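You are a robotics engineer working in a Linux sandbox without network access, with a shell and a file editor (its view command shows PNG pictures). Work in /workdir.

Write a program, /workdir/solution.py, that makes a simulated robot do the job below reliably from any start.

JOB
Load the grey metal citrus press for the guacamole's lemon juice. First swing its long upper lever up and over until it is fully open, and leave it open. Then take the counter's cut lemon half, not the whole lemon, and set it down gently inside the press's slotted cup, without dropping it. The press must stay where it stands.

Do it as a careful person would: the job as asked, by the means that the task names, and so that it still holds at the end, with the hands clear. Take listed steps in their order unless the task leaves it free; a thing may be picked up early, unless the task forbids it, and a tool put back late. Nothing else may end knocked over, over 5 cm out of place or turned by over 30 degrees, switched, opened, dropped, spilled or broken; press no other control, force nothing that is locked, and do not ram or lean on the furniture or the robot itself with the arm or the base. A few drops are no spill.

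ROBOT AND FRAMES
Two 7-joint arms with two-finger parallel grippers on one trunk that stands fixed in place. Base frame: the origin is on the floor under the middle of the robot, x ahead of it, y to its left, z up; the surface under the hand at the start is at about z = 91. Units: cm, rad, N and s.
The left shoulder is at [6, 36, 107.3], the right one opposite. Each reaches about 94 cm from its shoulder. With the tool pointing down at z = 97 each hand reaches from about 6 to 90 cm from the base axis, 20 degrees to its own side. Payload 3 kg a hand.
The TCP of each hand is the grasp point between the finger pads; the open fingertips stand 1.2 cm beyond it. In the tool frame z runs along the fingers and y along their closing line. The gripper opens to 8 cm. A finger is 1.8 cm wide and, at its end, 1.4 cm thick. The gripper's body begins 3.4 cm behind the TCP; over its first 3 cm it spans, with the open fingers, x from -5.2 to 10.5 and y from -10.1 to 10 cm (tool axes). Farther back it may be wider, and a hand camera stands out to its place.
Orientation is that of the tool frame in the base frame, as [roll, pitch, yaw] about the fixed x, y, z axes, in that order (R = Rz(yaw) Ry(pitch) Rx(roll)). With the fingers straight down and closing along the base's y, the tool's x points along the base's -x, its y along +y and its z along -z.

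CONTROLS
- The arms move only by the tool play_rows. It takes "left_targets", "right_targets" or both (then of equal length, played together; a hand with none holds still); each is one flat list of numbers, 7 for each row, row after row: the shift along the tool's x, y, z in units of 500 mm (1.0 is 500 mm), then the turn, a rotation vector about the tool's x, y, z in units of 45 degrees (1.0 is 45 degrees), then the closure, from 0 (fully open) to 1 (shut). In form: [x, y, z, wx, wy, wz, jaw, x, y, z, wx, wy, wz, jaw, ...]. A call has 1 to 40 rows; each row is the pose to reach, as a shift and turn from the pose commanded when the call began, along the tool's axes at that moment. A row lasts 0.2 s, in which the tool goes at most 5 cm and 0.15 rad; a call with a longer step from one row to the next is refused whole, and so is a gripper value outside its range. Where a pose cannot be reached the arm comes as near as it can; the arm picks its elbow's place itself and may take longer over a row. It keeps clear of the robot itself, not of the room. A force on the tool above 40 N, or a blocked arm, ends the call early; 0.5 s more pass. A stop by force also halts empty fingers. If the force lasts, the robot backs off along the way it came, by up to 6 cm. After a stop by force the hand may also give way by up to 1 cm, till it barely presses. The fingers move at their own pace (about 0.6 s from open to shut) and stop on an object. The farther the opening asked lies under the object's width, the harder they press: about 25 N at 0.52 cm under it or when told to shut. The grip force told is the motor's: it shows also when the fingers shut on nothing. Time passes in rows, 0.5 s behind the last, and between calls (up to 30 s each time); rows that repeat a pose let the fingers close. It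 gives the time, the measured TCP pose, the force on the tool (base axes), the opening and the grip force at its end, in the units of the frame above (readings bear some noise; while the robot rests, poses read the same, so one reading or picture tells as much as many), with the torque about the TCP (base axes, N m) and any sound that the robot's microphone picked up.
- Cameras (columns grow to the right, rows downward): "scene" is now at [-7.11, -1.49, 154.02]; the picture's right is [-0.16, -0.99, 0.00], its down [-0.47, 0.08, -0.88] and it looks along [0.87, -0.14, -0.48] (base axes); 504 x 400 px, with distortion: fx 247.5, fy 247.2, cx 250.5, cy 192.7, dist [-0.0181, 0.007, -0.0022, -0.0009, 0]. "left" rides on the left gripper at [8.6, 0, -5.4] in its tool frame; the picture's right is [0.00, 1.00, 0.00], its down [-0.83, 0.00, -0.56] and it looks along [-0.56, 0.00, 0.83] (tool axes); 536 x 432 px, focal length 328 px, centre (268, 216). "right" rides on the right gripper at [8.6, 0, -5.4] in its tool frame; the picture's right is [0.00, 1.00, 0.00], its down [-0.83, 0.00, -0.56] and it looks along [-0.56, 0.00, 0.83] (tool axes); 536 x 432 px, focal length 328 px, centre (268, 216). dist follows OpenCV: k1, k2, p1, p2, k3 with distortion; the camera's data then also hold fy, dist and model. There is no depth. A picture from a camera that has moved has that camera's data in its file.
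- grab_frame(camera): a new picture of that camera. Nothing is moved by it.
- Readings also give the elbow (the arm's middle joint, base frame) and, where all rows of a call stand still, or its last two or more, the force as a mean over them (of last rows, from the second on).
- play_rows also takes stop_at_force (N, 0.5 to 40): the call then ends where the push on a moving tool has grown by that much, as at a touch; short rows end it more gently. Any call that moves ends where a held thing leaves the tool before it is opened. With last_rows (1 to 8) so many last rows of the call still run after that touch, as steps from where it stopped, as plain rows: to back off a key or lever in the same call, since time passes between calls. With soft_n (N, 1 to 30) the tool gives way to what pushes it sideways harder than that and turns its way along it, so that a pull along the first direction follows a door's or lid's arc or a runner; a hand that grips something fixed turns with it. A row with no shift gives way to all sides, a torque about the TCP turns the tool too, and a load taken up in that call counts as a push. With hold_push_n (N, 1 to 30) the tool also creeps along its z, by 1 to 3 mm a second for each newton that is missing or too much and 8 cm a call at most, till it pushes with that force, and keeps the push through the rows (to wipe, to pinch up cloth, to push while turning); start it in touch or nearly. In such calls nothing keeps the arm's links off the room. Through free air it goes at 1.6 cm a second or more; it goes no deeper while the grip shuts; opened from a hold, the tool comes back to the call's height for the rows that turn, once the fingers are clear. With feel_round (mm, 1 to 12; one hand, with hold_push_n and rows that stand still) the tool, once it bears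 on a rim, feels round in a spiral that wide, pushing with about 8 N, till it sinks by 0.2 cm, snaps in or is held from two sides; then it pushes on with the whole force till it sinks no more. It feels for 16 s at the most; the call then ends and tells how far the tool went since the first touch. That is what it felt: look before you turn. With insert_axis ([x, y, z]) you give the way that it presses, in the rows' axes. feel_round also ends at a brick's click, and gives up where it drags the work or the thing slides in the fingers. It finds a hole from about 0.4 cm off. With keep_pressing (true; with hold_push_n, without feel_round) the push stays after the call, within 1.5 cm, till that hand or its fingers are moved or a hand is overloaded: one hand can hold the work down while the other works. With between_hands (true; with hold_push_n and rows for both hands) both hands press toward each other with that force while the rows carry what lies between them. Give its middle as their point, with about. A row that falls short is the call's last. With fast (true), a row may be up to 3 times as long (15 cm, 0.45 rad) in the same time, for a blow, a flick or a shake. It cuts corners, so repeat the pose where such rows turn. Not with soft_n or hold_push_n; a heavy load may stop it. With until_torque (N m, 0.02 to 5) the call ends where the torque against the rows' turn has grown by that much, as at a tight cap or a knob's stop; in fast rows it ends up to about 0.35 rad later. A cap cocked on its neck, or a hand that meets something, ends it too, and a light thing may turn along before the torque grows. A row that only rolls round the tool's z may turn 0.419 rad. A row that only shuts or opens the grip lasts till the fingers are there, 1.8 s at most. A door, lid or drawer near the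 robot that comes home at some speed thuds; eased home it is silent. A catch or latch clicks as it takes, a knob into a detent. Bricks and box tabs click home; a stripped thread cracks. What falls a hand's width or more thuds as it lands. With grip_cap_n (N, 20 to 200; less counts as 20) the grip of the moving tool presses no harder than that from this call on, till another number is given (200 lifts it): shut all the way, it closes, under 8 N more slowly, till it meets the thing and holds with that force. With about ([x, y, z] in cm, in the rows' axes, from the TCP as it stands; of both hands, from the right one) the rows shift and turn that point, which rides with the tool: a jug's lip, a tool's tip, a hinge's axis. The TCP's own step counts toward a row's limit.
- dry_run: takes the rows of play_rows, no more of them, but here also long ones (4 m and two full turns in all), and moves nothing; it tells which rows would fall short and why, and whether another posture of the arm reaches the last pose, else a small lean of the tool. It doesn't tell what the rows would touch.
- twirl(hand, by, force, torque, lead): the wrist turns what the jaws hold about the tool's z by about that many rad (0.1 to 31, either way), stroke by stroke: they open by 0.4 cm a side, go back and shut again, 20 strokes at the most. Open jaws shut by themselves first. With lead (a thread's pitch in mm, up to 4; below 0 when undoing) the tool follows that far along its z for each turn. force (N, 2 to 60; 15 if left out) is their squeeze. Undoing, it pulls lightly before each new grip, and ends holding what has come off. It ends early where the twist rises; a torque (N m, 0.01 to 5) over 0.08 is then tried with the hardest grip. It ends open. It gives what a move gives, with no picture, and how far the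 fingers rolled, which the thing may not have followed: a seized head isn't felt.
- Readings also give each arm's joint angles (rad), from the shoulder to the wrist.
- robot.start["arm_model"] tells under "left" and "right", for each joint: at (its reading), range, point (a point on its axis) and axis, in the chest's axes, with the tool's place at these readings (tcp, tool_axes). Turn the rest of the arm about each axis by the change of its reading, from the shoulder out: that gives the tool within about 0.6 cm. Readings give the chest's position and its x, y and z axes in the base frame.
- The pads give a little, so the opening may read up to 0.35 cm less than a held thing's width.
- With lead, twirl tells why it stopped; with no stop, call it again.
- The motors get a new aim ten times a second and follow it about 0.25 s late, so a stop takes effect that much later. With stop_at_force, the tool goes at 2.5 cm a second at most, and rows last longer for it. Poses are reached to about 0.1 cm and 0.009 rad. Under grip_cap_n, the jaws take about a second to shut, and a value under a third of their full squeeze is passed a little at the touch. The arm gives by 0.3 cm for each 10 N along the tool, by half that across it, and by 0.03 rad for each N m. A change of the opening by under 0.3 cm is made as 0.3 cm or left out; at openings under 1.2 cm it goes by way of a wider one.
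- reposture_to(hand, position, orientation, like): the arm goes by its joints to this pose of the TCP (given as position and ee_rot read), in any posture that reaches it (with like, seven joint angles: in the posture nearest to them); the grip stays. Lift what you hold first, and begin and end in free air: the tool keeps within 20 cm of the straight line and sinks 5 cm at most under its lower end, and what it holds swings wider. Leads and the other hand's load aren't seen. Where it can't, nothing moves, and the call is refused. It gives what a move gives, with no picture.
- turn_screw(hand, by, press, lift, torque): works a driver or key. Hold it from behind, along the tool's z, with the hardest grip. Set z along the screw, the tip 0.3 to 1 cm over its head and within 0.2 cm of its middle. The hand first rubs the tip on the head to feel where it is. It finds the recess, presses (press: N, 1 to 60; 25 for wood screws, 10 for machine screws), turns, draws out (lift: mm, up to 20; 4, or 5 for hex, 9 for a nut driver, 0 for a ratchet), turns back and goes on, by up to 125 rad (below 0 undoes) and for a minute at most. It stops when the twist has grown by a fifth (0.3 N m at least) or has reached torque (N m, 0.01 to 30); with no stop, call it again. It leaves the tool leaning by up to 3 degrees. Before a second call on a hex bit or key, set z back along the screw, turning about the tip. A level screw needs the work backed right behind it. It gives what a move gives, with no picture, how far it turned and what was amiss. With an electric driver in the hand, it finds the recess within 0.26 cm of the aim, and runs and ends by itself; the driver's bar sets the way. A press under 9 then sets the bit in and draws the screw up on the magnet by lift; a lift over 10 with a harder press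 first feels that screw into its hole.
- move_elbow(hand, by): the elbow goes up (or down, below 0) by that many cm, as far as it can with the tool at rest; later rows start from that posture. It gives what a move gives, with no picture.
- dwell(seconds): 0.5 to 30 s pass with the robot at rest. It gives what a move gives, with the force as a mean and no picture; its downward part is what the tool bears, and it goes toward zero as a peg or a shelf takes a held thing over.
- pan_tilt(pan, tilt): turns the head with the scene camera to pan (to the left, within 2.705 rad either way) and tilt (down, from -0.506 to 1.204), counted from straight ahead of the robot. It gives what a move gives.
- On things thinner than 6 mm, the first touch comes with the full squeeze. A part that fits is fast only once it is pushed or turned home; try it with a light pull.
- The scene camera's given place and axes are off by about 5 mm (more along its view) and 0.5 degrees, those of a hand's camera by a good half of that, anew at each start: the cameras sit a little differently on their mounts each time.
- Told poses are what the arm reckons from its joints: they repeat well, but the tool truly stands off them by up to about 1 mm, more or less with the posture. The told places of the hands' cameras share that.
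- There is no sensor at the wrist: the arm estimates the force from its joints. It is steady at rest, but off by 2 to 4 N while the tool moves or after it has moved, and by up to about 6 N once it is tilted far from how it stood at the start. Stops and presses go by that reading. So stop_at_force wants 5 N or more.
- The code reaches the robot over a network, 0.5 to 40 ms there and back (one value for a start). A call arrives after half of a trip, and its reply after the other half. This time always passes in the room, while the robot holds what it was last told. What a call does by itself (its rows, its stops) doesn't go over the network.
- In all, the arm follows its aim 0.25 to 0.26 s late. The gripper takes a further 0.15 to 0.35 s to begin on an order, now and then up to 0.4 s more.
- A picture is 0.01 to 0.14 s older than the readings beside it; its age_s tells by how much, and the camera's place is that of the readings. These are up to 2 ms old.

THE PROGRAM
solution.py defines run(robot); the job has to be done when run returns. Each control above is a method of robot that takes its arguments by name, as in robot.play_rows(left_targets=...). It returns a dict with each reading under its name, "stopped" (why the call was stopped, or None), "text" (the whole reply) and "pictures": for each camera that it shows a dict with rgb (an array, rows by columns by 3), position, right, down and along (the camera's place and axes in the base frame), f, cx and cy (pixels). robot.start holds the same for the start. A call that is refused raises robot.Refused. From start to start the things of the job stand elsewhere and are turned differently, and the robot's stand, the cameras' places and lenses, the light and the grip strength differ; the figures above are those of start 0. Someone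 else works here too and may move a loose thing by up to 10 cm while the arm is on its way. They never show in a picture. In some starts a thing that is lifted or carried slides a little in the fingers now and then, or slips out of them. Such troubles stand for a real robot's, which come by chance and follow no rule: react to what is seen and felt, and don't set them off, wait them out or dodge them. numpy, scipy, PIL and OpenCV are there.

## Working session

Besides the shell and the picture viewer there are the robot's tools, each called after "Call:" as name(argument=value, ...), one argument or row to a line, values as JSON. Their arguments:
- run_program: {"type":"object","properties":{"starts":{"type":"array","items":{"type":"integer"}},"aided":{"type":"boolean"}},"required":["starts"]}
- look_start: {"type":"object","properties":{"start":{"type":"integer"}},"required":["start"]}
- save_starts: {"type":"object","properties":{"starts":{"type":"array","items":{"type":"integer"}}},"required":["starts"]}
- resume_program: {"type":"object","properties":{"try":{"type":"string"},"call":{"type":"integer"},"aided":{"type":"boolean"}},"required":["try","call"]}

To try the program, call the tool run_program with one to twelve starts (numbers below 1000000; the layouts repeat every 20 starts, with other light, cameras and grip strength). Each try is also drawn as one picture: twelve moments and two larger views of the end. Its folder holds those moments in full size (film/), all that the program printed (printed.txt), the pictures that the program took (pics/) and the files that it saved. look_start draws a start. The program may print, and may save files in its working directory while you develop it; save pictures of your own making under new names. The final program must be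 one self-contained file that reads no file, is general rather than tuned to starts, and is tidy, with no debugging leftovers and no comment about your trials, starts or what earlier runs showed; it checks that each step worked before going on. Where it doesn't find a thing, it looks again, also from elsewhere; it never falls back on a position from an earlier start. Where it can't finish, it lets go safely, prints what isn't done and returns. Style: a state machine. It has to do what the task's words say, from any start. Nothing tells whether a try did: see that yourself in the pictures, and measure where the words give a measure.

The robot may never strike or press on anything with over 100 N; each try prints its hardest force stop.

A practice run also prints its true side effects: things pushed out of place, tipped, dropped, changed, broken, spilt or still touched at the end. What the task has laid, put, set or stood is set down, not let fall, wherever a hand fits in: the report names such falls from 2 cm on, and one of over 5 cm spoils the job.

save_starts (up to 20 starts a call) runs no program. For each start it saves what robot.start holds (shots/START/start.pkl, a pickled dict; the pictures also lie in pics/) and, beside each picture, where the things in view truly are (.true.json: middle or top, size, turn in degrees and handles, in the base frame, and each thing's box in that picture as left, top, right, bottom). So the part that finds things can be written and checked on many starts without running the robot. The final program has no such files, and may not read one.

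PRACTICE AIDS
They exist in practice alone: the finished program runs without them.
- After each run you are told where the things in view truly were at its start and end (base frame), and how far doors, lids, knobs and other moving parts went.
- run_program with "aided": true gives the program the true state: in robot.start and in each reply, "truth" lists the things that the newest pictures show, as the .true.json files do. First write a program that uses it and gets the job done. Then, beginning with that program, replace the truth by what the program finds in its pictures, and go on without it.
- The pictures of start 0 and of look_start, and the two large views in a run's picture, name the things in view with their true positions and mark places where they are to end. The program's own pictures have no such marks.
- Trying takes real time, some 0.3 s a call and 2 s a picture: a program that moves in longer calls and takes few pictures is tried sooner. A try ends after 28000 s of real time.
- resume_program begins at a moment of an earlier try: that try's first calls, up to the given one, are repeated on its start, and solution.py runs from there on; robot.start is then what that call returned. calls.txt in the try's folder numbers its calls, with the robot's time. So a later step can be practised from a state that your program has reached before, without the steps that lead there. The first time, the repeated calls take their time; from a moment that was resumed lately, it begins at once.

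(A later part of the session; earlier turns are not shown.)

View /workdir/pics/scenes0.png

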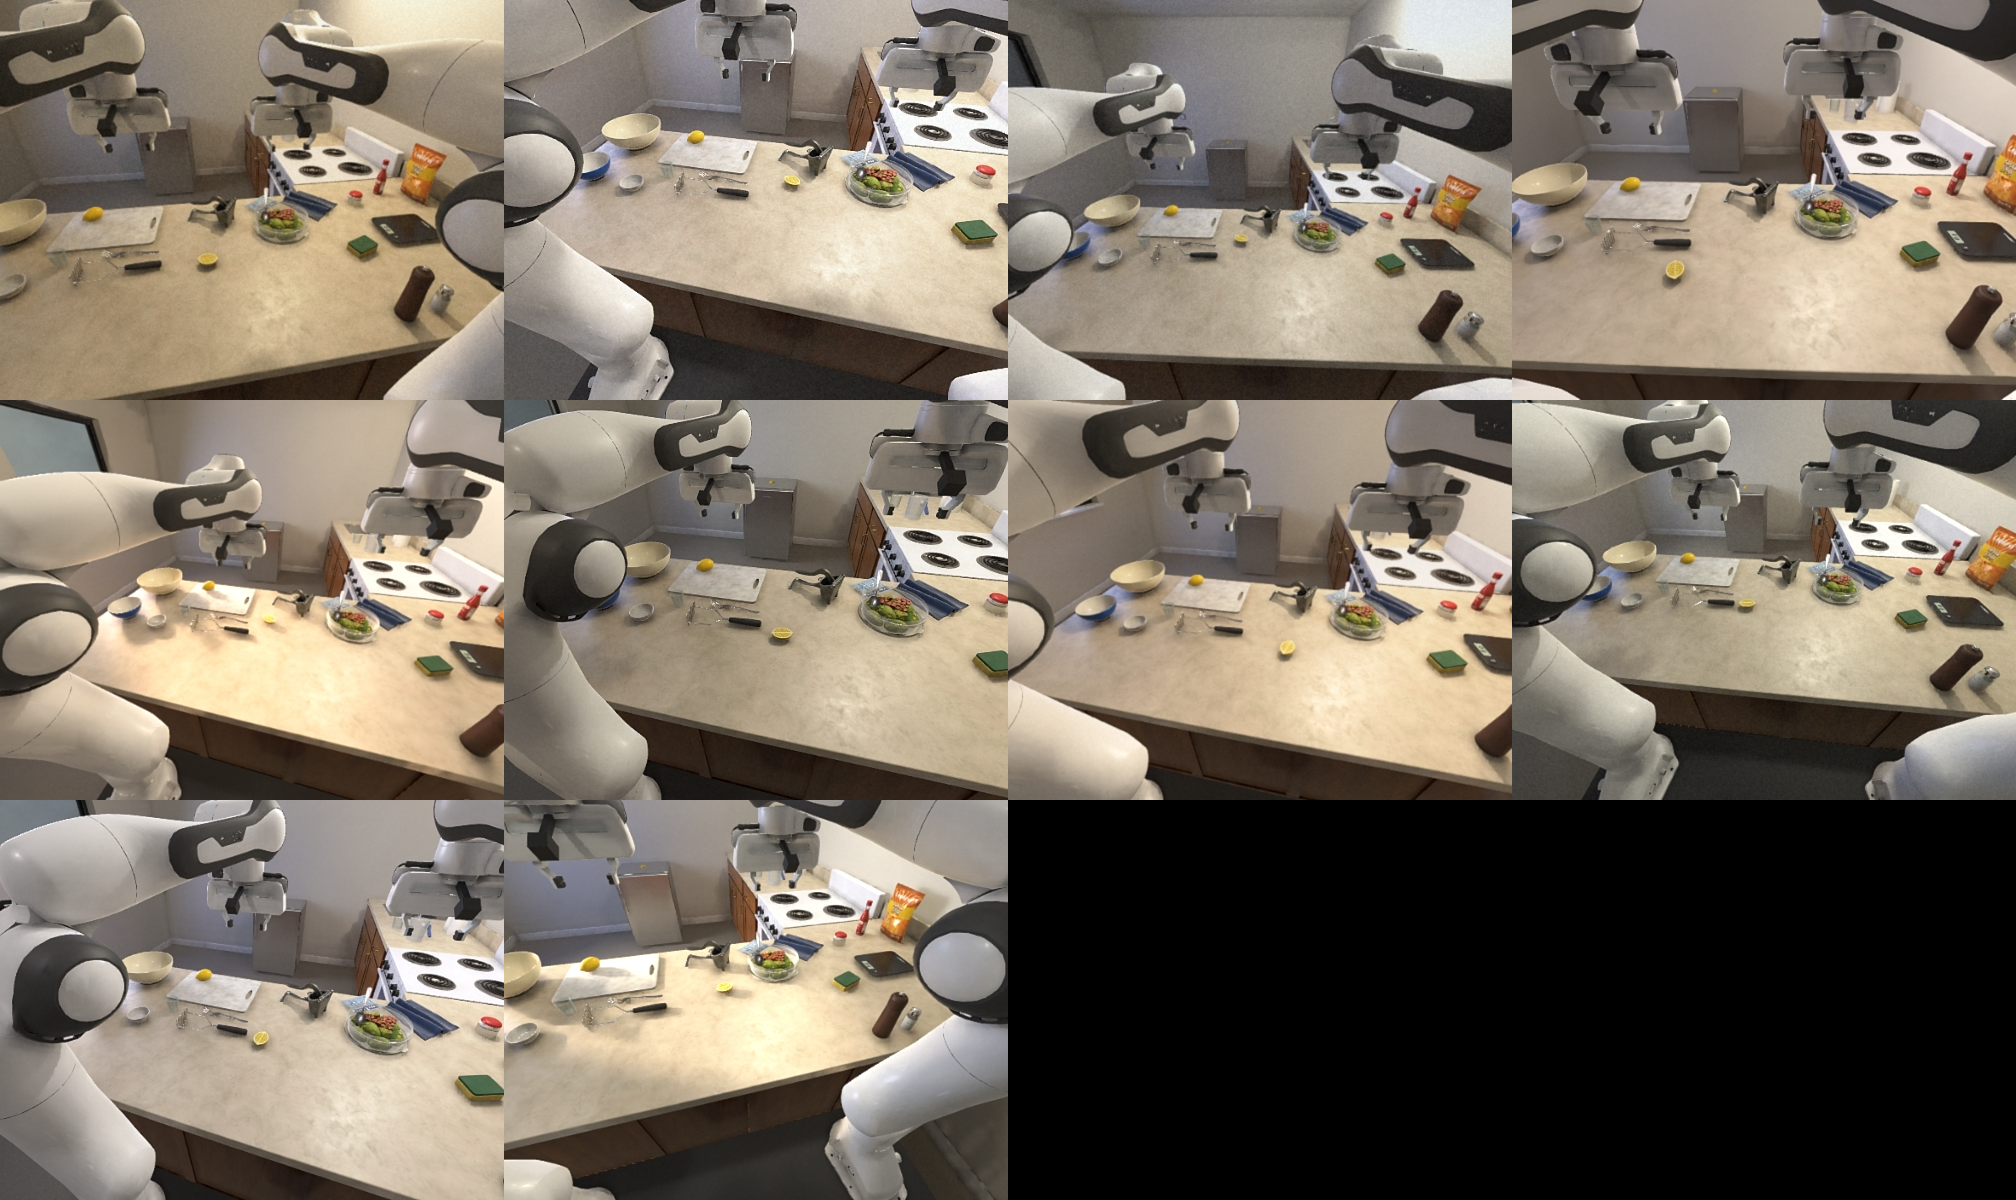

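View /workdir/pics/scenes1.png

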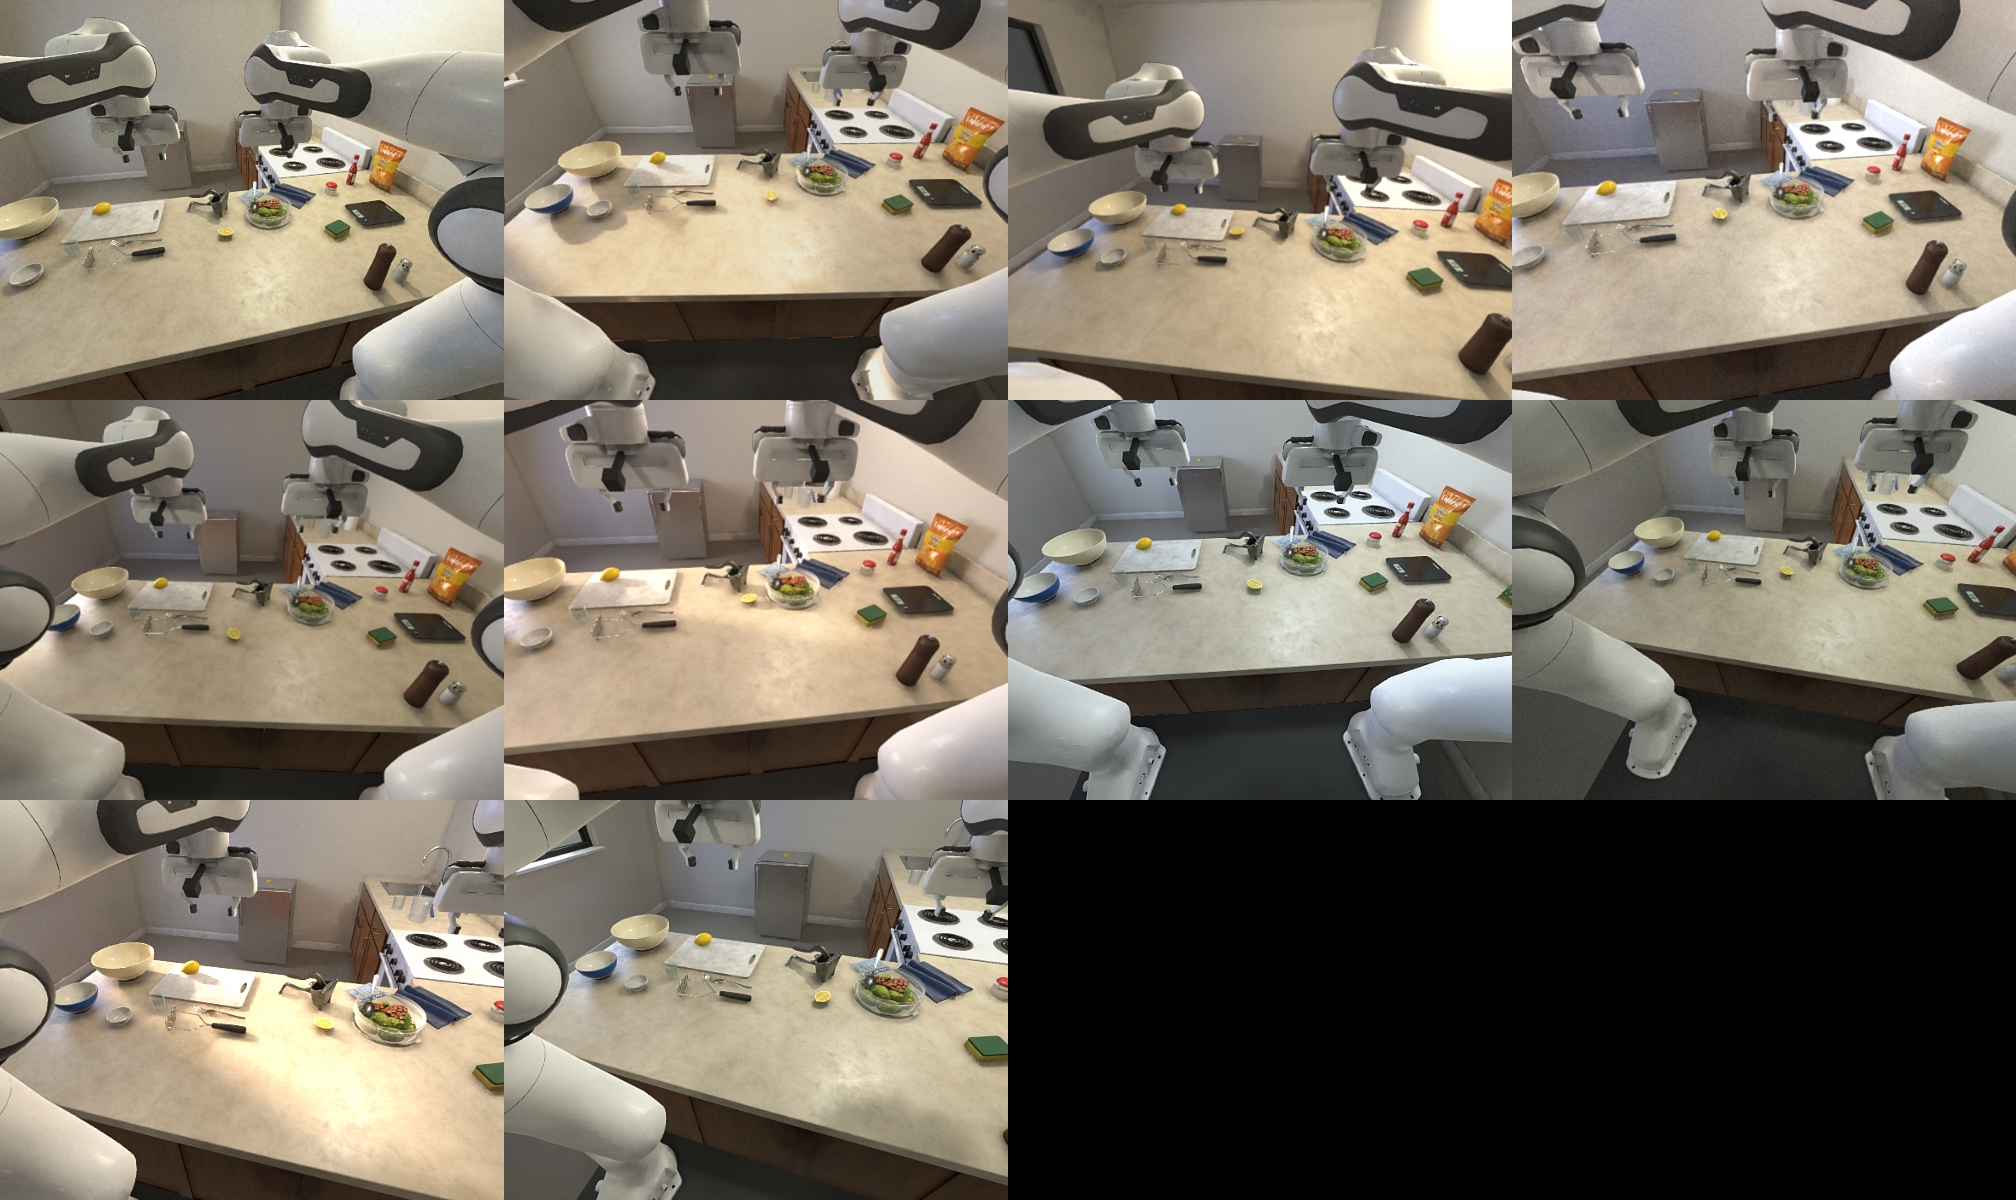

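```bash
mkdir -p /workdir/dev && cd /workdir && cat > dev/base.py <<'E'
import numpy as np, cv2, math, time
from scipy.spatial.transform import Rotation as Rot, Slerp

def unit(v):
    v=np.asarray(v,float); return v/np.linalg.norm(v)
def rot(axis,deg):
    return Rot.from_rotvec(unit(axis)*math.radians(deg)).as_matrix()
def frame_zy(z,y):
    z=unit(z); y=np.asarray(y,float); y=unit(y-z*(y@z)); return np.column_stack([np.cross(y,z),y,z])
CAM_P=np.array([8.6,0,-5.4]); CAM_AX=np.column_stack([[0,1,0],[-0.826,0,-0.564],[-0.564,0,0.826]])
def tool_for_view(eye,target,right):
    a=unit(np.asarray(target,float)-eye); r=np.asarray(right,float); r=unit(r-a*(r@a)); d=np.cross(a,r)
    R=np.column_stack([r,d,a])@np.linalg.inv(CAM_AX)
    R=Rot.from_matrix(R).as_matrix()
    return np.asarray(eye,float)-R@CAM_P,R

class Arm:
    def __init__(s,robot,side):
        s.robot=robot; s.side=side; s.read(robot.start); s.p=s.mp.copy(); s.R=s.mR.copy(); s.jaw=1-s.opening/8 if s.opening>0 else 1
        s.jaw=min(1,max(0,s.jaw))
    def read(s,r):
        s.last=r
        s.mp=np.array(r[s.side+'_position'],float); s.mR=Rot.from_euler('xyz',r[s.side+'_ee_rot']).as_matrix()
        s.opening=r[s.side+'_opening']; s.force=np.array(r[s.side+'_wrist_force']); s.q=np.array(r[s.side+'_joint angles'])
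        s.grip=r[s.side+'_grip_force']; s.torque=np.array(r[s.side+'_ft_torque'])
    def rows(s,poses):
        out=[]
        for p,R,j in poses:
            out+= list(s.R.T@(p-s.p)/50)+list(Rot.from_matrix(s.R.T@R).as_rotvec()/(math.pi/4))+[j]
        return [float(x) for x in out]
    def line(s,p,R,jaw=None,step=4.0,astep=0.13,frm=None):
        p0,R0=frm if frm else (s.p,s.R)
        jaw=s.jaw if jaw is None else jaw
        rv=Rot.from_matrix(R0.T@R).as_rotvec()
        n=max(1,int(math.ceil(max(np.linalg.norm(p-p0)/step,np.linalg.norm(rv)/astep))))
        return [(p0+(p-p0)*k/n,R0@Rot.from_rotvec(rv*k/n).as_matrix(),jaw) for k in range(1,n+1)]
    def play(s,poses,**kw):
        r=None
        for i in range(0,len(poses),40):
            ch=poses[i:i+40]
            r=s.robot.play_rows(**{s.side+'_targets':s.rows(ch)},**kw)
            s.read(r); s.jaw=ch[-1][2]
            if r['stopped']:
                s.p,s.R=s.mp.copy(),s.mR.copy(); break
            s.p,s.R=np.array(ch[-1][0],float),ch[-1][1]
        return r
    def go(s,p,R=None,jaw=None,step=4.0,astep=0.13,**kw):
        R=s.R if R is None else R
        return s.play(s.line(np.asarray(p,float),R,jaw,step,astep),**kw)
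    def err(s):
        return np.round(s.mp-s.p,2), round(float(np.linalg.norm(Rot.from_matrix(s.R.T@s.mR).as_rotvec())),3)
E
cat > dev/kin.py <<'E'
import pickle,numpy as np,math
from scipy.spatial.transform import Rotation as Rot
from scipy.optimize import least_squares
st=pickle.load(open('/workdir/shots/0/start.pkl','rb'))
class Kin:
    def __init__(s,side):
        m=st['arm_model'][side]; s.at=np.array(m['at']); s.rng=np.array(m['range']); s.pt=np.array(m['point'])+[0,0,107.3]; s.ax=np.array(m['axis']); s.ax/=np.linalg.norm(s.ax,axis=1)[:,None]
        s.tcp=np.array(m['tcp'])+[0,0,107.3]; s.R=Rot.from_matrix(np.array(m['tool_axes']).T).as_matrix()
    def fk(s,q,full=False):
        R=np.eye(3); t=np.zeros(3); pts=[];axs=[]
        Rs=Rot.from_rotvec(s.ax*(q-s.at)[:,None]).as_matrix()
        for i in range(7):
            pts.append(R@s.pt[i]+t); axs.append(R@s.ax[i])
            t=R@(s.pt[i]-Rs[i]@s.pt[i])+t; R=R@Rs[i]
        if full: return R@s.tcp+t,R@s.R,np.array(pts),np.array(axs)
        return R@s.tcp+t,R@s.R
    def ik(s,p,R,q0=None):
        q=(s.at if q0 is None else q0).copy()
        for it in range(100):
            pp,RR,pts,axs=s.fk(q,True)
            e=np.r_[p-pp,20*Rot.from_matrix(R@RR.T).as_rotvec()]
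            if np.linalg.norm(e)<0.01: break
            J=np.vstack([np.cross(axs,pp-pts).T,20*axs.T])
            for k in range(3):
                dq=J.T@np.linalg.solve(J@J.T+4*np.eye(6),e)
                bad=((q<=s.rng[:,0]+1e-6)&(dq<0))|((q>=s.rng[:,1]-1e-6)&(dq>0))
                if not bad.any(): break
                J[:,bad]=0
            dq*=min(1,0.2/max(1e-9,np.abs(dq).max()))
            q=np.clip(q+dq,s.rng[:,0],s.rng[:,1])
        return q,np.linalg.norm(e)
E
cat > dev/t1.py <<'E'
import sys; sys.path.insert(0,'/workdir/dev')
from base import *; from kin import *
L=Kin('left');Rr=Kin('right')
u=np.array([.454,.891,0]); v=np.array([.891,-.454,0]); c=np.array([82,-2,97.])
for nm,K in(('L',L),('R',Rr)):
  for az,el,d in [(180,30,22),(180,50,22),(180,70,22),(180,88,22),(153,20,22),(153,45,22),(120,30,22),(120,60,22),(90,40,22),(63,50,24),(63,70,22),(210,40,22),(243,50,22),(243,70,22)]:
    e=c+d*np.array([math.cos(math.radians(az))*math.cos(math.radians(el)),math.sin(math.radians(az))*math.cos(math.radians(el)),math.sin(math.radians(el))])
    r=np.array([-math.sin(math.radians(az)),math.cos(math.radians(az)),0])
    for sg in(-1,1):
        p,R=tool_for_view(e,c,r*sg)
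        q,er=K.ik(p,R)
        print(nm,az,el,sg,p.round(1),R[:,2].round(2),q.round(2),round(er,2))
E
python3 dev/t1.py
```

```text
L 180 30 -1 [ 73.   -2.  106.9] [ 0.43 -0.   -0.9 ] [ 0.44  0.52  0.14  1.46 -0.42  0.81  0.79] 0.01
L 180 30 1 [69.  -2.  99.8] [ 1.   -0.    0.08] [ 0.56  0.53  0.13  1.93 -2.4   1.16 -0.5 ] 0.0
L 180 50 -1 [ 77.   -2.  109.3] [ 0.1 -0.  -1. ] [ 0.51  1.01 -0.03  0.47 -0.02  1.54  0.5 ] 0.89
L 180 50 1 [ 70.7  -2.  104.1] [ 0.96 -0.   -0.27] [ 0.43  0.44  0.2   1.81 -2.07  0.71 -0.85] 0.0
L 180 70 -1 [ 81.5  -2.  110.3] [-0.25 -0.   -0.97] [ 0.41  1.07  0.14  0.36 -0.01  1.68  0.49] 8.5
L 180 70 1 [ 73.8  -2.  107.5] [ 0.81 -0.   -0.58] [ 0.32  0.47  0.25  1.64 -1.35  0.52 -1.58] 0.0
L 180 88 -1 [ 85.6  -2.  109.8] [-0.53  0.   -0.85] [ 0.33  1.15  0.3   0.29 -0.01  1.71  0.53] 14.78
L 180 88 1 [ 77.5  -2.  109.5] [ 0.59 -0.   -0.81] [ 0.25  0.61  0.38  1.35 -0.77  0.77 -2.19] 0.01
L 153 20 -1 [ 72.6   2.8 105.2] [ 0.52 -0.26 -0.81] [ 0.32  0.39  0.15  1.83 -0.12  0.3   0.08] 0.0
L 153 20 1 [70.1  4.  97.5] [ 0.86 -0.44  0.25] [-0.34  0.76  0.81  2.07  2.86  1.23 -0.39] 0.01
L 153 45 -1 [ 76.6   0.8 108.8] [ 0.17 -0.08 -0.98] [ 0.37  0.73  0.17  1.   -0.12  1.23  0.04] 0.01
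L 153 45 1 [ 71.4   3.4 103.1] [ 0.88 -0.45 -0.19] [ 1.68  1.32 -1.45  1.93  2.86  0.68  1.51] 0.47
L 120 30 -1 [ 77.5   5.8 106.9] [ 0.22 -0.38 -0.9 ] [ 0.21  0.56  0.19  1.4   0.24  0.85 -0.82] 0.01
L 120 30 1 [75.5  9.3 99.8] [ 0.5  -0.86  0.08] [0.07 0.59 0.14 1.83 2.15 1.14 0.54] 0.0
L 120 60 -1 [ 80.6   0.5 110. ] [-0.04  0.07 -1.  ] [ 0.46  1.08 -0.03  0.34 -0.01  1.64 -0.6 ] 4.75
L 120 60 1 [ 77.1   6.5 106. ] [ 0.45 -0.78 -0.43] [0.21 0.47 0.14 1.68 1.53 0.6  1.2 ] 0.0
L 90 40 -1 [ 82.    5.1 108.3] [-0.   -0.27 -0.96] [ 0.26  1.11  0.29  0.36 -0.01  1.54 -1.19] 1.57
L 90 40 1 [ 82.   10.3 102. ] [ 0.  -1.  -0.1] [-0.    0.96  0.14  1.1   1.42  1.4   1.1 ] 0.0
L 63 50 -1 [ 84.9   3.6 110.9] [-0.04 -0.09 -1.  ] [ 0.32  0.97  0.14  0.56 -0.02  1.46 -1.64] 5.88
L 63 50 1 [ 87.7   9.2 105.6] [-0.44 -0.86 -0.27] [-0.09  1.46  1.24  0.32  0.06  1.59  1.5 ] 7.66
L 63 70 -1 [ 82.2  -1.5 110.3] [ 0.11  0.22 -0.97] [ 0.58  1.07 -0.26  0.4  -0.02  1.52 -1.59] 5.42
L 63 70 1 [ 85.7   5.3 107.5] [-0.37 -0.72 -0.58] [0.01 1.31 0.94 0.33 0.04 1.57 1.51] 6.47
L 210 40 -1 [ 75.8  -5.6 108.3] [ 0.23  0.14 -0.96] [ 0.64  1.04 -0.16  0.47 -0.11  1.49  1.09] 0.52
L 210 40 1 [ 71.3  -8.2 102. ] [ 0.86  0.5  -0.1 ] [ 0.71  0.81  0.17  1.35 -1.71  1.4  -1.  ] 0.0
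L 243 50 -1 [ 79.7  -6.5 109.3] [ 0.04  0.09 -1.  ] [ 0.57  1.12 -0.11  0.31  0.    1.54  1.62] 5.32
L 243 50 1 [ 76.9 -12.  104.1] [ 0.44  0.86 -0.27] [ 1.02  1.45 -1.11  0.36 -0.17  1.57 -1.48] 7.08
L 243 70 -1 [ 81.8  -2.5 110.3] [-0.11 -0.22 -0.97] [ 0.32  1.03  0.29  0.49 -0.    1.47  1.58] 5.46
L 243 70 1 [ 78.3  -9.3 107.5] [ 0.37  0.72 -0.58] [ 0.94  1.29 -0.92  0.4  -0.06  1.54 -1.51] 6.27
R 180 30 -1 [ 73.   -2.  106.9] [ 0.43 -0.   -0.9 ] [ 0.38  0.45  0.14  1.58 -0.4   0.75  0.74] 0.0
R 180 30 1 [69.  -2.  99.8] [ 1.   -0.    0.08] [-0.64  1.73  1.45  2.08  2.86  1.46 -1.53] 0.04
R 180 50 -1 [ 77.   -2.  109.3] [ 0.1 -0.  -1. ] [ 0.4   0.89  0.14  0.69 -0.16  1.48  0.49] 0.01
R 180 50 1 [ 70.7  -2.  104.1] [ 0.96 -0.   -0.27] [ 1.55  1.18 -1.27  1.53  2.86 -0.14  1.47] 0.01
R 180 70 -1 [ 81.5  -2.  110.3] [-0.25 -0.   -0.97] [ 0.37  1.07  0.14  0.36 -0.02  1.73  0.44] 7.44
R 180 70 1 [ 73.8  -2.  107.5] [ 0.81 -0.   -0.58] [ 0.94  0.83 -0.56  1.03  2.86 -0.58  0.88] 0.59
R 180 88 -1 [ 85.6  -2.  109.8] [-0.53  0.   -0.85] [ 0.28  1.09  0.28  0.38 -0.02  1.78  0.48] 14.2
R 180 88 1 [ 77.5  -2.  109.5] [ 0.59 -0.   -0.81] [ 1.01  0.6  -0.51  1.6   1.63 -0.12  2.08] 9.8
R 153 20 -1 [ 72.6   2.8 105.2] [ 0.52 -0.26 -0.81] [ 0.52  0.6   0.14  1.38 -0.77  1.    1.47] 0.0
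R 153 20 1 [70.1  4.  97.5] [ 0.86 -0.44  0.25] [ 0.76  0.87  0.08  1.53 -1.99  1.6  -0.72] 0.01
R 153 45 -1 [ 76.6   0.8 108.8] [ 0.17 -0.08 -0.98] [ 0.48  0.95  0.12  0.6  -0.26  1.5   1.02] 0.01
R 153 45 1 [ 71.4   3.4 103.1] [ 0.88 -0.45 -0.19] [ 0.59  0.65  0.22  1.57 -1.72  1.26 -0.97] 0.0
R 120 30 -1 [ 77.5   5.8 106.9] [ 0.22 -0.38 -0.9 ] [ 0.73  1.18 -0.47  0.31 -0.01  1.58  1.58] 3.34
R 120 30 1 [75.5  9.3 99.8] [ 0.5  -0.86  0.08] [ 1.04  1.6  -1.2   0.38 -0.38  1.6  -1.43] 4.73
R 120 60 -1 [ 80.6   0.5 110. ] [-0.04  0.07 -1.  ] [ 0.41  1.06  0.1   0.39 -0.01  1.58  1.51] 4.19
R 120 60 1 [ 77.1   6.5 106. ] [ 0.45 -0.78 -0.43] [ 0.95  1.36 -0.98  0.37 -0.16  1.57 -1.53] 3.62
R 90 40 -1 [ 82.    5.1 108.3] [-0.   -0.27 -0.96] [ 0.64  1.   -0.25  0.59 -0.03  1.46  2.05] 7.92
R 90 40 1 [ 82.   10.3 102. ] [ 0.  -1.  -0.1] [ 0.98  1.52 -1.18  0.35 -0.17  1.74 -1.41] 15.91
R 63 50 -1 [ 84.9   3.6 110.9] [-0.04 -0.09 -1.  ] [ 0.93  1.35 -1.76  0.74  1.56  1.6   2.08] 9.8
R 63 50 1 [ 87.7   9.2 105.6] [-0.44 -0.86 -0.27] [ 0.85  1.34 -0.82  0.34 -0.12  1.85 -1.06] 24.62
R 63 70 -1 [ 82.2  -1.5 110.3] [ 0.11  0.22 -0.97] [ 0.85  1.24 -1.54  0.76  1.57  1.57  2.08] 2.8
R 63 70 1 [ 85.7   5.3 107.5] [-0.37 -0.72 -0.58] [ 0.74  1.21 -0.59  0.35 -0.07  1.82 -0.87] 19.12
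R 210 40 -1 [ 75.8  -5.6 108.3] [ 0.23  0.14 -0.96] [ 0.28  0.54  0.16  1.37 -0.06  0.97 -0.09] 0.01
R 210 40 1 [ 71.3  -8.2 102. ] [ 0.86  0.5  -0.1 ] [ 0.39  0.34 -0.02  2.02  2.86  0.7   0.2 ] 0.65
R 243 50 -1 [ 79.7  -6.5 109.3] [ 0.04  0.09 -1.  ] [ 0.33  1.01  0.12  0.47 -0.04  1.58 -0.71] 0.39
R 243 50 1 [ 76.9 -12.  104.1] [ 0.44  0.86 -0.27] [0.1  0.47 0.1  1.75 1.73 0.85 0.93] 0.0
R 243 70 -1 [ 81.8  -2.5 110.3] [-0.11 -0.22 -0.97] [ 0.49  1.06 -0.15  0.37 -0.03  1.7  -0.7 ] 6.98
R 243 70 1 [ 78.3  -9.3 107.5] [ 0.37  0.72 -0.58] [0.21 0.47 0.08 1.61 1.15 0.67 1.5 ] 0.0
```

```bash
cd /workdir && cat > dev/survey.py <<'E'
def run(robot):
    L=Arm(robot,'left')
    c=np.array([82.5,-1,97.])
    def view(az,el,d,sg,tag):
        e=c+d*np.array([math.cos(math.radians(az))*math.cos(math.radians(el)),math.sin(math.radians(az))*math.cos(math.radians(el)),math.sin(math.radians(el))])
        r=np.array([-math.sin(math.radians(az)),math.cos(math.radians(az)),0])
        p,R=tool_for_view(e,c,r*sg)
        rr=L.go(p,R)
        print(tag,az,el,d,sg,p.round(1),'err',L.err(),L.q,rr['stopped'],list(rr['pictures']))
        return rr
    r=view(180,35,30,-1,'a'); print(r['text'])
    view(180,30,22,-1,'a')
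    view(153,18,22,-1,'a')
    view(153,40,22,-1,'a')
    view(120,30,22,-1,'a')
    view(90,35,24,-1,'a')
    view(120,30,24,-1,'a')
    view(210,30,22,-1,'a')
    L.go([60,5,120],frame_zy([0.4,0,-1],[0,1,0]))
    L.go([60,5,120],frame_zy([0.4,0,-1],[-1,0,0]))
    L.go([60,5,120],frame_zy([0.6,0,-1],[0,-1,0]))
    print(L.q,L.err())
    view(180,88,24,1,'b')
    view(153,75,22,1,'b')
    view(153,60,22,1,'b')
    view(120,60,22,1,'b')
    view(90,60,24,1,'b')
    r=robot.grab_frame(camera='left'); print(r['text'])
E
cat dev/base.py dev/survey.py > solution.py
```

```text
(no output)
```

Call:
run_program(
  starts=[0],
  aided=true,
)

```text
start 0: the program ran to its end; ended at 34 s after 17 calls; force stops 0; side effects: none; picture: runs/002_start0/film.png
truly, at the start (base frame, cm): citrus press lever middle [82.4, -1.6, 99.4], turned to 143.0 degrees (shut 143.0, open 0.0); lemon half middle [57.8, 3.7, 92.6]; peeled avocado half middle [71.9, -23.5, 95.0]; peeled avocado half middle [67.4, -26.4, 92.9]; green chilli piece middle [73.3, -28.6, 95.4]; tomato piece middle [74.0, -29.0, 96.0]; tomato piece middle [73.7, -27.6, 95.4]; tomato piece middle [74.5, -26.2, 95.5]; tomato piece middle [73.3, -30.1, 95.4]; peeled avocado half middle [70.8, -19.7, 92.9]; green chilli piece middle [74.6, -30.7, 96.0]; tomato piece middle [75.6, -29.8, 96.3]; tomato piece middle [75.4, -27.7, 95.8]; avocado chunk middle [71.7, -27.9, 93.7]; tomato piece middle [76.6, -28.4, 96.2]; tomato piece middle [76.0, -31.3, 96.5]
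truly, at the end (base frame, cm): citrus press lever middle [82.4, -1.6, 99.4], turned to 143.0 degrees (shut 143.0, open 0.0); lemon half middle [57.8, 3.7, 92.6]; citrus press cup top [81.3, -3.7, 93.6], turned -117.0 degrees; slotted strainer middle [82.2, -2.3, 96.2], turned -117.0 degrees; citrus press middle [84.1, 1.8, 96.0], turned -117.0 degrees; potato masher middle [58.0, 32.0, 94.0], turned 95.0 degrees; fork middle [66.5, 31.0, 92.1], turned 88.0 degrees; peeled avocado half middle [70.8, -19.7, 92.9]; tablespoon middle [82.6, -21.5, 97.2], turned 169.0 degrees; peeled avocado half middle [77.2, -19.9, 92.9]; tomato piece middle [76.9, -22.7, 95.3]; tomato piece middle [79.1, -22.3, 95.3]; peeled avocado half middle [71.9, -23.5, 95.0]; tomato piece middle [77.3, -24.3, 95.2]; peeled avocado half middle [67.4, -26.4, 92.9]; tomato piece middle [78.8, -24.2, 95.5]
truly, parts that move: citrus press lever turns from 143 (shut) to 0 (open) degrees: 143 at the start, 143 to 143 on the way, 143 at the end
2.19]
left_ee_rot: [3.14, 0.357, 3.14]
left_wrist_force: [-0.8, -0.8, -0.2]
left_ft_torque: [0.04, 0.03, 0.19]
left_opening: 8.0
left_grip_force: 0.0
left_joint angles: [0.421, 0.358, 0.185, 1.553, -0.319, 0.958, 0.733]
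left_elbow: [22.4, 26.98, 134.11]
right_position: [54.22, -20.97, 132.82]
right_ee_rot: [3.141, 0.0, -3.141]
right_wrist_force: [0.2, -0.4, -0.7]
right_ft_torque: [0.03, 0.02, -0.08]
right_opening: 8.0
right_grip_force: 0.0
right_joint angles: [0.209, -0.103, 0.086, 1.522, 0.009, 1.723, 0.297]
right_elbow: [10.69, -34.29, 139.6]
left joints allow a turn about the tool's z of: [4.538, -1.396]
chest position: [-0.0, -0.03, 107.3]
chest axes: [[1.0, -0.0001, -0.0001], [0.0001, 1.0, 0.0001], [0.0001, -0.0001, 1.0]]
head pan, tilt: [-0.159, 0.499]
a 180 30 22 -1 [ 73.5  -1.  106.9] err (array([0.03, 0.1 , 0.05]), 0.003) [ 0.426  0.518  0.136  1.47  -0.403  0.803  0.763] None []
a 153 18 22 -1 [ 72.9   3.9 104.8] err (array([-0.  ,  0.01,  0.01]), 0.004) [ 0.131  0.407  0.323  1.855 -0.312  0.251  0.19 ] None []
a 153 40 22 -1 [ 76.2   2.2 108.3] err (array([-0.02,  0.05,  0.02]), 0.006) [ 0.195  0.625  0.36   1.257 -0.241  1.026  0.094] None []
a 120 30 22 -1 [ 78.    6.8 106.9] err (array([-0.03,  0.03, -0.02]), 0.001) [-0.101  0.637  0.59   1.396 -0.063  0.843 -0.682] None []
a 90 35 24 -1 [ 82.5   8.7 108.7] err (array([-0.66, -0.13, -0.32]), 0.056) [ 0.103  1.07   0.559  0.489 -0.145  1.496 -1.161] None []
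a 120 30 24 -1 [ 77.2   8.3 107.9] err (array([-0.57, -0.35, -0.36]), 0.057) [-0.094  0.543  0.539  1.51   0.005  0.787 -0.665] None []
a 210 30 22 -1 [ 74.7  -5.5 106.9] err (array([ 0.13, -0.46, -0.05]), 0.054) [ 0.667  0.845 -0.059  0.881 -0.386  1.262  1.299] None []
[ 1.616  1.597 -2.204  1.798  1.55   1.759  2.072] (array([-0.44, -1.29, -0.37]), 0.899)
b 180 88 24 1 [ 77.9  -1.  111.5] err (array([-18.29,   4.62,   7.94]), 0.912) [ 1.593  1.628 -2.227  1.796  1.581  1.789  2.073] None []
b 153 75 22 1 [ 76.1   2.3 108.2] err (array([-15.37,   6.07,   9.99]), 0.912) [ 1.606  1.302 -2.046  1.868  1.599  1.805  1.541] None []
b 153 60 22 1 [ 73.7   3.5 106. ] err (array([-13.79,   8.2 ,  11.35]), 0.91) [ 1.656  1.241 -2.025  2.079  1.766  1.789  1.393] None []
b 120 60 22 1 [ 77.6   7.5 106. ] err (array([-12.09,   4.17,  11.48]), 0.916) [ 1.11   1.023 -1.703  1.403  1.623  2.185  1.216] None []
b 90 60 24 1 [ 82.5   9.9 107.7] err (array([-14.01,   0.4 ,  10.2 ]), 0.746) [ 0.436  1.093 -1.312  0.44   1.847  2.347  1.506] None []
taken
```

```bash
cd /workdir && ls -R runs/002_start0 | head -40; cat runs/002_start0/calls.txt; head -30 runs/002_start0/printed.txt
```

```text
runs/002_start0:
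calls.txt
film
film.png
pics
printed.txt
solution.py

runs/002_start0/film:
00_0s.png
01_7s.png
02_7s.png
03_13s.png
04_13s.png
05_19s.png
06_19s.png
07_25s.png
08_25s.png
09_31s.png
10_31s.png
11_34s.png

runs/002_start0/pics:
000_left.json
000_left.png
000_right.json
000_right.png
000_scene.json
000_scene.png
022_left.json
022_left.png
1 2.5 s play_rows
2 3.4 s play_rows
3 5.0 s play_rows
4 6.9 s play_rows
5 9.4 s play_rows
6 11.2 s play_rows
7 12.9 s play_rows
8 16.8 s play_rows
9 19.4 s play_rows
10 25.1 s play_rows
11 27.1 s play_rows
12 27.9 s play_rows
13 29.6 s play_rows
14 30.7 s play_rows
15 32.5 s play_rows
16 34.2 s play_rows
17 34.2 s grab_frame
a 180 35 30 -1 [ 67.9  -1.  112.2] err (array([-0.01, -0.06, -0.  ]), 0.004) [ 0.421  0.358  0.185  1.553 -0.319  0.958  0.733] None []
t: 2.5
left_position: [67.87, -1.06, 112.19]
left_ee_rot: [3.14, 0.357, 3.14]
left_wrist_force: [-0.8, -0.8, -0.2]
left_ft_torque: [0.04, 0.03, 0.19]
left_opening: 8.0
left_grip_force: 0.0
left_joint angles: [0.421, 0.358, 0.185, 1.553, -0.319, 0.958, 0.733]
left_elbow: [22.4, 26.98, 134.11]
right_position: [54.22, -20.97, 132.82]
right_ee_rot: [3.141, 0.0, -3.141]
right_wrist_force: [0.2, -0.4, -0.7]
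right_ft_torque: [0.03, 0.02, -0.08]
right_opening: 8.0
right_grip_force: 0.0
right_joint angles: [0.209, -0.103, 0.086, 1.522, 0.009, 1.723, 0.297]
right_elbow: [10.69, -34.29, 139.6]
left joints allow a turn about the tool's z of: [4.538, -1.396]
chest position: [-0.0, -0.03, 107.3]
chest axes: [[1.0, -0.0001, -0.0001], [0.0001, 1.0, 0.0001], [0.0001, -0.0001, 1.0]]
head pan, tilt: [-0.159, 0.499]
a 180 30 22 -1 [ 73.5  -1.  106.9] err (array([0.03, 0.1 , 0.05]), 0.003) [ 0.426  0.518  0.136  1.47  -0.403  0.803  0.763] None []
a 153 18 22 -1 [ 72.9   3.9 104.8] err (array([-0.  ,  0.01,  0.01]), 0.004) [ 0.131  0.407  0.323  1.855 -0.312  0.251  0.19 ] None []
a 153 40 22 -1 [ 76.2   2.2 108.3] err (array([-0.02,  0.05,  0.02]), 0.006) [ 0.195  0.625  0.36   1.257 -0.241  1.026  0.094] None []
a 120 30 22 -1 [ 78.    6.8 106.9] err (array([-0.03,  0.03, -0.02]), 0.001) [-0.101  0.637  0.59   1.396 -0.063  0.843 -0.682] None []
a 90 35 24 -1 [ 82.5   8.7 108.7] err (array([-0.66, -0.13, -0.32]), 0.056) [ 0.103  1.07   0.559  0.489 -0.145  1.496 -1.161] None []
a 120 30 24 -1 [ 77.2   8.3 107.9] err (array([-0.57, -0.35, -0.36]), 0.057) [-0.094  0.543  0.539  1.51   0.005  0.787 -0.665] None []
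a 210 30 22 -1 [ 74.7  -5.5 106.9] err (array([ 0.13, -0.46, -0.05]), 0.054) [ 0.667  0.845 -0.059  0.881 -0.386  1.262  1.299] None []
[ 1.616  1.597 -2.204  1.798  1.55   1.759  2.072] (array([-0.44, -1.29, -0.37]), 0.899)
```

View /workdir/runs/002_start0/film.png

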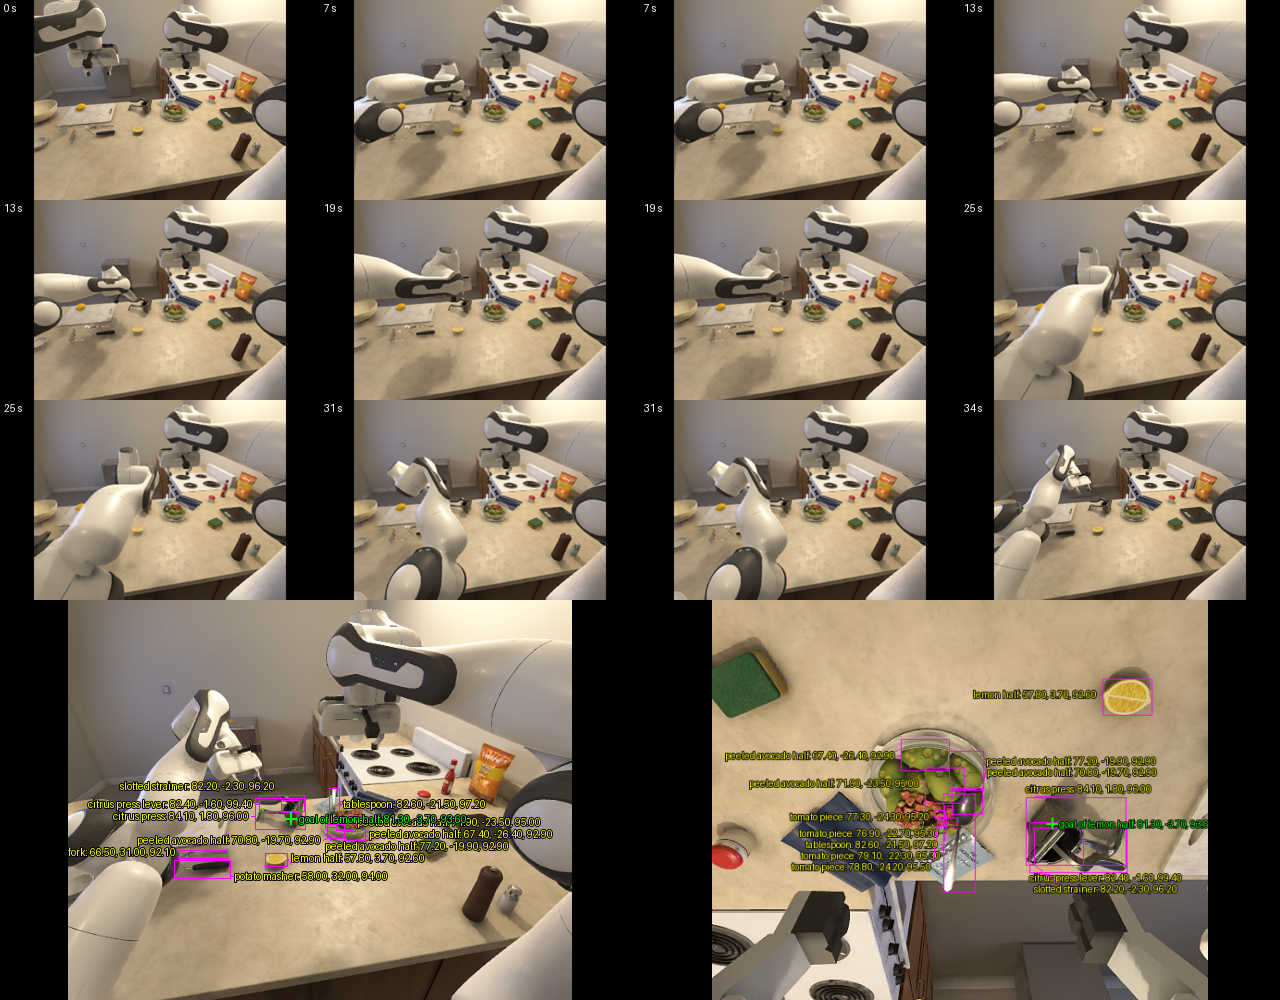

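```bash
cd /workdir && python3 - <<'E'
s=open('dev/base.py').read()
s=s.replace("""            s.p,s.R=np.array(ch[-1][0],float),ch[-1][1]
""","""            s.p,s.R=np.array(ch[-1][0],float),ch[-1][1]
            s.e=s.err()
            if np.linalg.norm(s.e[0])>0.4 or s.e[1]>0.02:
                print('SHORT',s.e,[l for l in r['text'].split('\\n') if not l.startswith(('left_','right_','chest','head','t:'))])
                s.p,s.R=s.mp.copy(),s.mR.copy()
""")
open('dev/base.py','w').write(s)
E
cat > dev/survey.py <<'E'
import json
def run(robot):
    L=Arm(robot,'left')
    c=np.array([82.5,-1,97.])
    def view(az,el,d,sg,tag,c=c):
        e=c+d*np.array([math.cos(math.radians(az))*math.cos(math.radians(el)),math.sin(math.radians(az))*math.cos(math.radians(el)),math.sin(math.radians(el))])
        r=np.array([-math.sin(math.radians(az)),math.cos(math.radians(az)),0])
        p,R=tool_for_view(e,c,r*sg)
        rr=L.go(p,R)
        print(tag,az,el,d,sg,p.round(1),'err',L.e,L.q,rr['stopped'])
        g=robot.grab_frame(camera='left')
        return g
    r=view(180,35,30,-1,'a'); print([t for t in r['truth'] if 'press' in t['name'] or 'strainer' in t['name']] if 'truth' in r else r.keys())
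    view(180,30,22,-1,'a')
    view(153,16,22,-1,'a')
    view(153,40,22,-1,'a')
    view(120,30,22,-1,'a')
    view(95,30,24,-1,'a')
    view(120,30,24,-1,'a')
    view(210,30,22,-1,'a')
    L.go([60,5,120],frame_zy([0.4,0,-1],[0,1,0]))
    L.go([60,5,120],frame_zy([0.4,0,-1],[1,0,0]))
    L.go([60,5,120],frame_zy([0.6,0,-1],[0,-1,0]))
    print(L.q,L.err())
    view(180,88,24,1,'b')
    view(153,75,21,1,'b')
    r=view(153,60,21,1,'b')
    print([t for t in r['truth'] if 'press' in t['name'] or 'strainer' in t['name']] if 'truth' in r else r.keys())
    view(190,60,21,1,'b')
    view(220,65,21,1,'b')
E
cat dev/base.py dev/survey.py > solution.py
```

```text
(no output)
```

Call:
run_program(
  starts=[0],
  aided=true,
)

```text
start 0: the program ran to its end; ended at 31 s after 29 calls; force stops 0; side effects: none; picture: runs/003_start0/film.png
truly, at the start (base frame, cm): citrus press lever middle [82.4, -1.6, 99.4], turned to 143.0 degrees (shut 143.0, open 0.0); lemon half middle [57.8, 3.7, 92.6]; peeled avocado half middle [71.9, -23.5, 95.0]; peeled avocado half middle [67.4, -26.4, 92.9]; green chilli piece middle [73.3, -28.6, 95.4]; tomato piece middle [74.0, -29.0, 96.0]; tomato piece middle [73.7, -27.6, 95.4]; tomato piece middle [74.5, -26.2, 95.5]; tomato piece middle [73.3, -30.1, 95.4]; peeled avocado half middle [70.8, -19.7, 92.9]; green chilli piece middle [74.6, -30.7, 96.0]; tomato piece middle [75.6, -29.8, 96.3]; tomato piece middle [75.4, -27.7, 95.8]; avocado chunk middle [71.7, -27.9, 93.7]; tomato piece middle [76.6, -28.4, 96.2]; tomato piece middle [76.0, -31.3, 96.5]
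truly, at the end (base frame, cm): citrus press lever middle [82.4, -1.6, 99.4], turned to 143.0 degrees (shut 143.0, open 0.0); lemon half middle [57.8, 3.7, 92.6]; citrus press cup top [81.3, -3.7, 93.6], turned -117.0 degrees; slotted strainer middle [82.2, -2.3, 96.2], turned -117.0 degrees; citrus press middle [84.1, 1.8, 96.0], turned -117.0 degrees; tablespoon middle [82.6, -21.5, 97.2], turned 169.0 degrees; clear food tub middle [74.2, -26.0, 94.6], turned -90.0 degrees; tomato piece middle [78.6, -28.6, 96.1]; white tub lid middle [74.2, -26.1, 91.5], turned -90.0 degrees; tomato piece middle [74.0, -29.0, 96.0]; avocado chunk middle [71.7, -27.9, 93.7]; tomato piece middle [75.6, -29.8, 96.3]; peeled avocado half middle [67.4, -26.4, 92.9]; tomato piece middle [77.4, -30.2, 96.4]; tomato piece middle [73.3, -30.1, 95.4]; tomato piece middle [79.2, -30.3, 95.9]
truly, parts that move: citrus press lever turns from 143 (shut) to 0 (open) degrees: 143 at the start, 143 to 143 on the way, 143 at the end
, 0.3, 98.8]]}, {'name': 'citrus press', 'centre': [84.1, 1.8, 96.0], 'size': [19.8, 9.7, 10.0], 'yaw': -117.0, 'tilt': 0, 'foot_top_z': [91.0, 101.0], 'handles': [[85.7, 5.0, 93.8]]}]
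a 180 30 22 -1 [ 73.5  -1.  106.9] err (array([-0.05,  0.03, -0.01]), 0.001) [ 0.428  0.518  0.136  1.473 -0.407  0.803  0.766] None
a 153 16 22 -1 [ 72.6   4.  104.4] err (array([ 0.04,  0.09, -0.05]), 0.005) [ 0.129  0.405  0.312  1.888 -0.351  0.18   0.223] None
a 153 40 22 -1 [ 76.2   2.2 108.3] err (array([-0.03,  0.03, -0.02]), 0.003) [ 0.185  0.63   0.375  1.251 -0.251  1.031  0.096] None
a 120 30 22 -1 [ 78.    6.8 106.9] err (array([-0.05, -0.03,  0.04]), 0.002) [-0.112  0.642  0.606  1.395 -0.079  0.846 -0.675] None
a 95 30 24 -1 [ 81.6   9.7 107.9] err (array([-0.03, -0.01, -0.03]), 0.005) [-0.082  0.913  0.667  0.89  -0.11   1.267 -1.147] None
a 120 30 24 -1 [ 77.2   8.3 107.9] err (array([0.04, 0.1 , 0.02]), 0.004) [-0.154  0.588  0.616  1.452 -0.049  0.846 -0.7  ] None
a 210 30 22 -1 [ 74.7  -5.5 106.9] err (array([0.02, 0.01, 0.09]), 0.004) [ 0.627  0.803  0.007  0.951 -0.442  1.229  1.274] None
[ 0.459 -0.059  0.113  1.963 -0.386  0.808 -2.365] (array([0.02, 0.01, 0.03]), 0.005)
b 180 88 24 1 [ 77.9  -1.  111.5] err (array([-0.  , -0.01,  0.04]), 0.004) [ 0.452  0.564  0.082  1.346 -0.517  0.73  -2.328] None
b 153 75 21 1 [ 76.3   2.2 107.2] err (array([-0.06, -0.05,  0.04]), 0.003) [ 0.152  0.49   0.279  1.756 -0.538  0.056 -2.751] None
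b 153 60 21 1 [ 74.2   3.2 105.1] err (array([-0.  ,  0.09, -0.01]), 0.004) [ 0.724  0.55  -0.428  1.916 -0.44  -0.473 -2.594] None
[{'name': 'citrus press lever', 'centre': [82.4, -1.6, 99.4], 'handles': [[86.8, 7.1, 98.4]], 'moves': 'turns', 'axis': [-0.89, 0.45, 0.0], 'pivot': [80.0, -6.2, 100.2], 'now': 143.0, 'shut_open': [143.0, 0.0]}, {'name': 'citrus press cup', 'top': [81.3, -3.7, 93.6], 'size': [4.4, 6.4], 'yaw': -117.0}, {'name': 'slotted strainer', 'centre': [82.2, -2.3, 96.2], 'size': [6.9, 8.9, 8.5], 'yaw': -117.0, 'tilt': 0, 'foot_top_z': [91.9, 100.5], 'handles': [[83.3, 0.3, 98.8]]}, {'name': 'citrus press', 'centre': [84.1, 1.8, 96.0], 'size': [19.8, 9.7, 10.0], 'yaw': -117.0, 'tilt': 0, 'foot_top_z': [91.0, 101.0], 'handles': [[85.7, 5.0, 93.8]]}]
b 190 60 21 1 [ 73.3  -2.6 105.1] err (array([-0.02,  0.01,  0.08]), 0.004) [ 1.59   1.178 -1.304  1.742  0.492  0.187 -2.37 ] None
b 220 65 21 1 [ 75.9  -6.5 105.9] err (array([-0.01,  0.06,  0.02]), 0.004) [ 1.292  1.391 -1.459  0.953  0.396  1.134 -1.869] None
```

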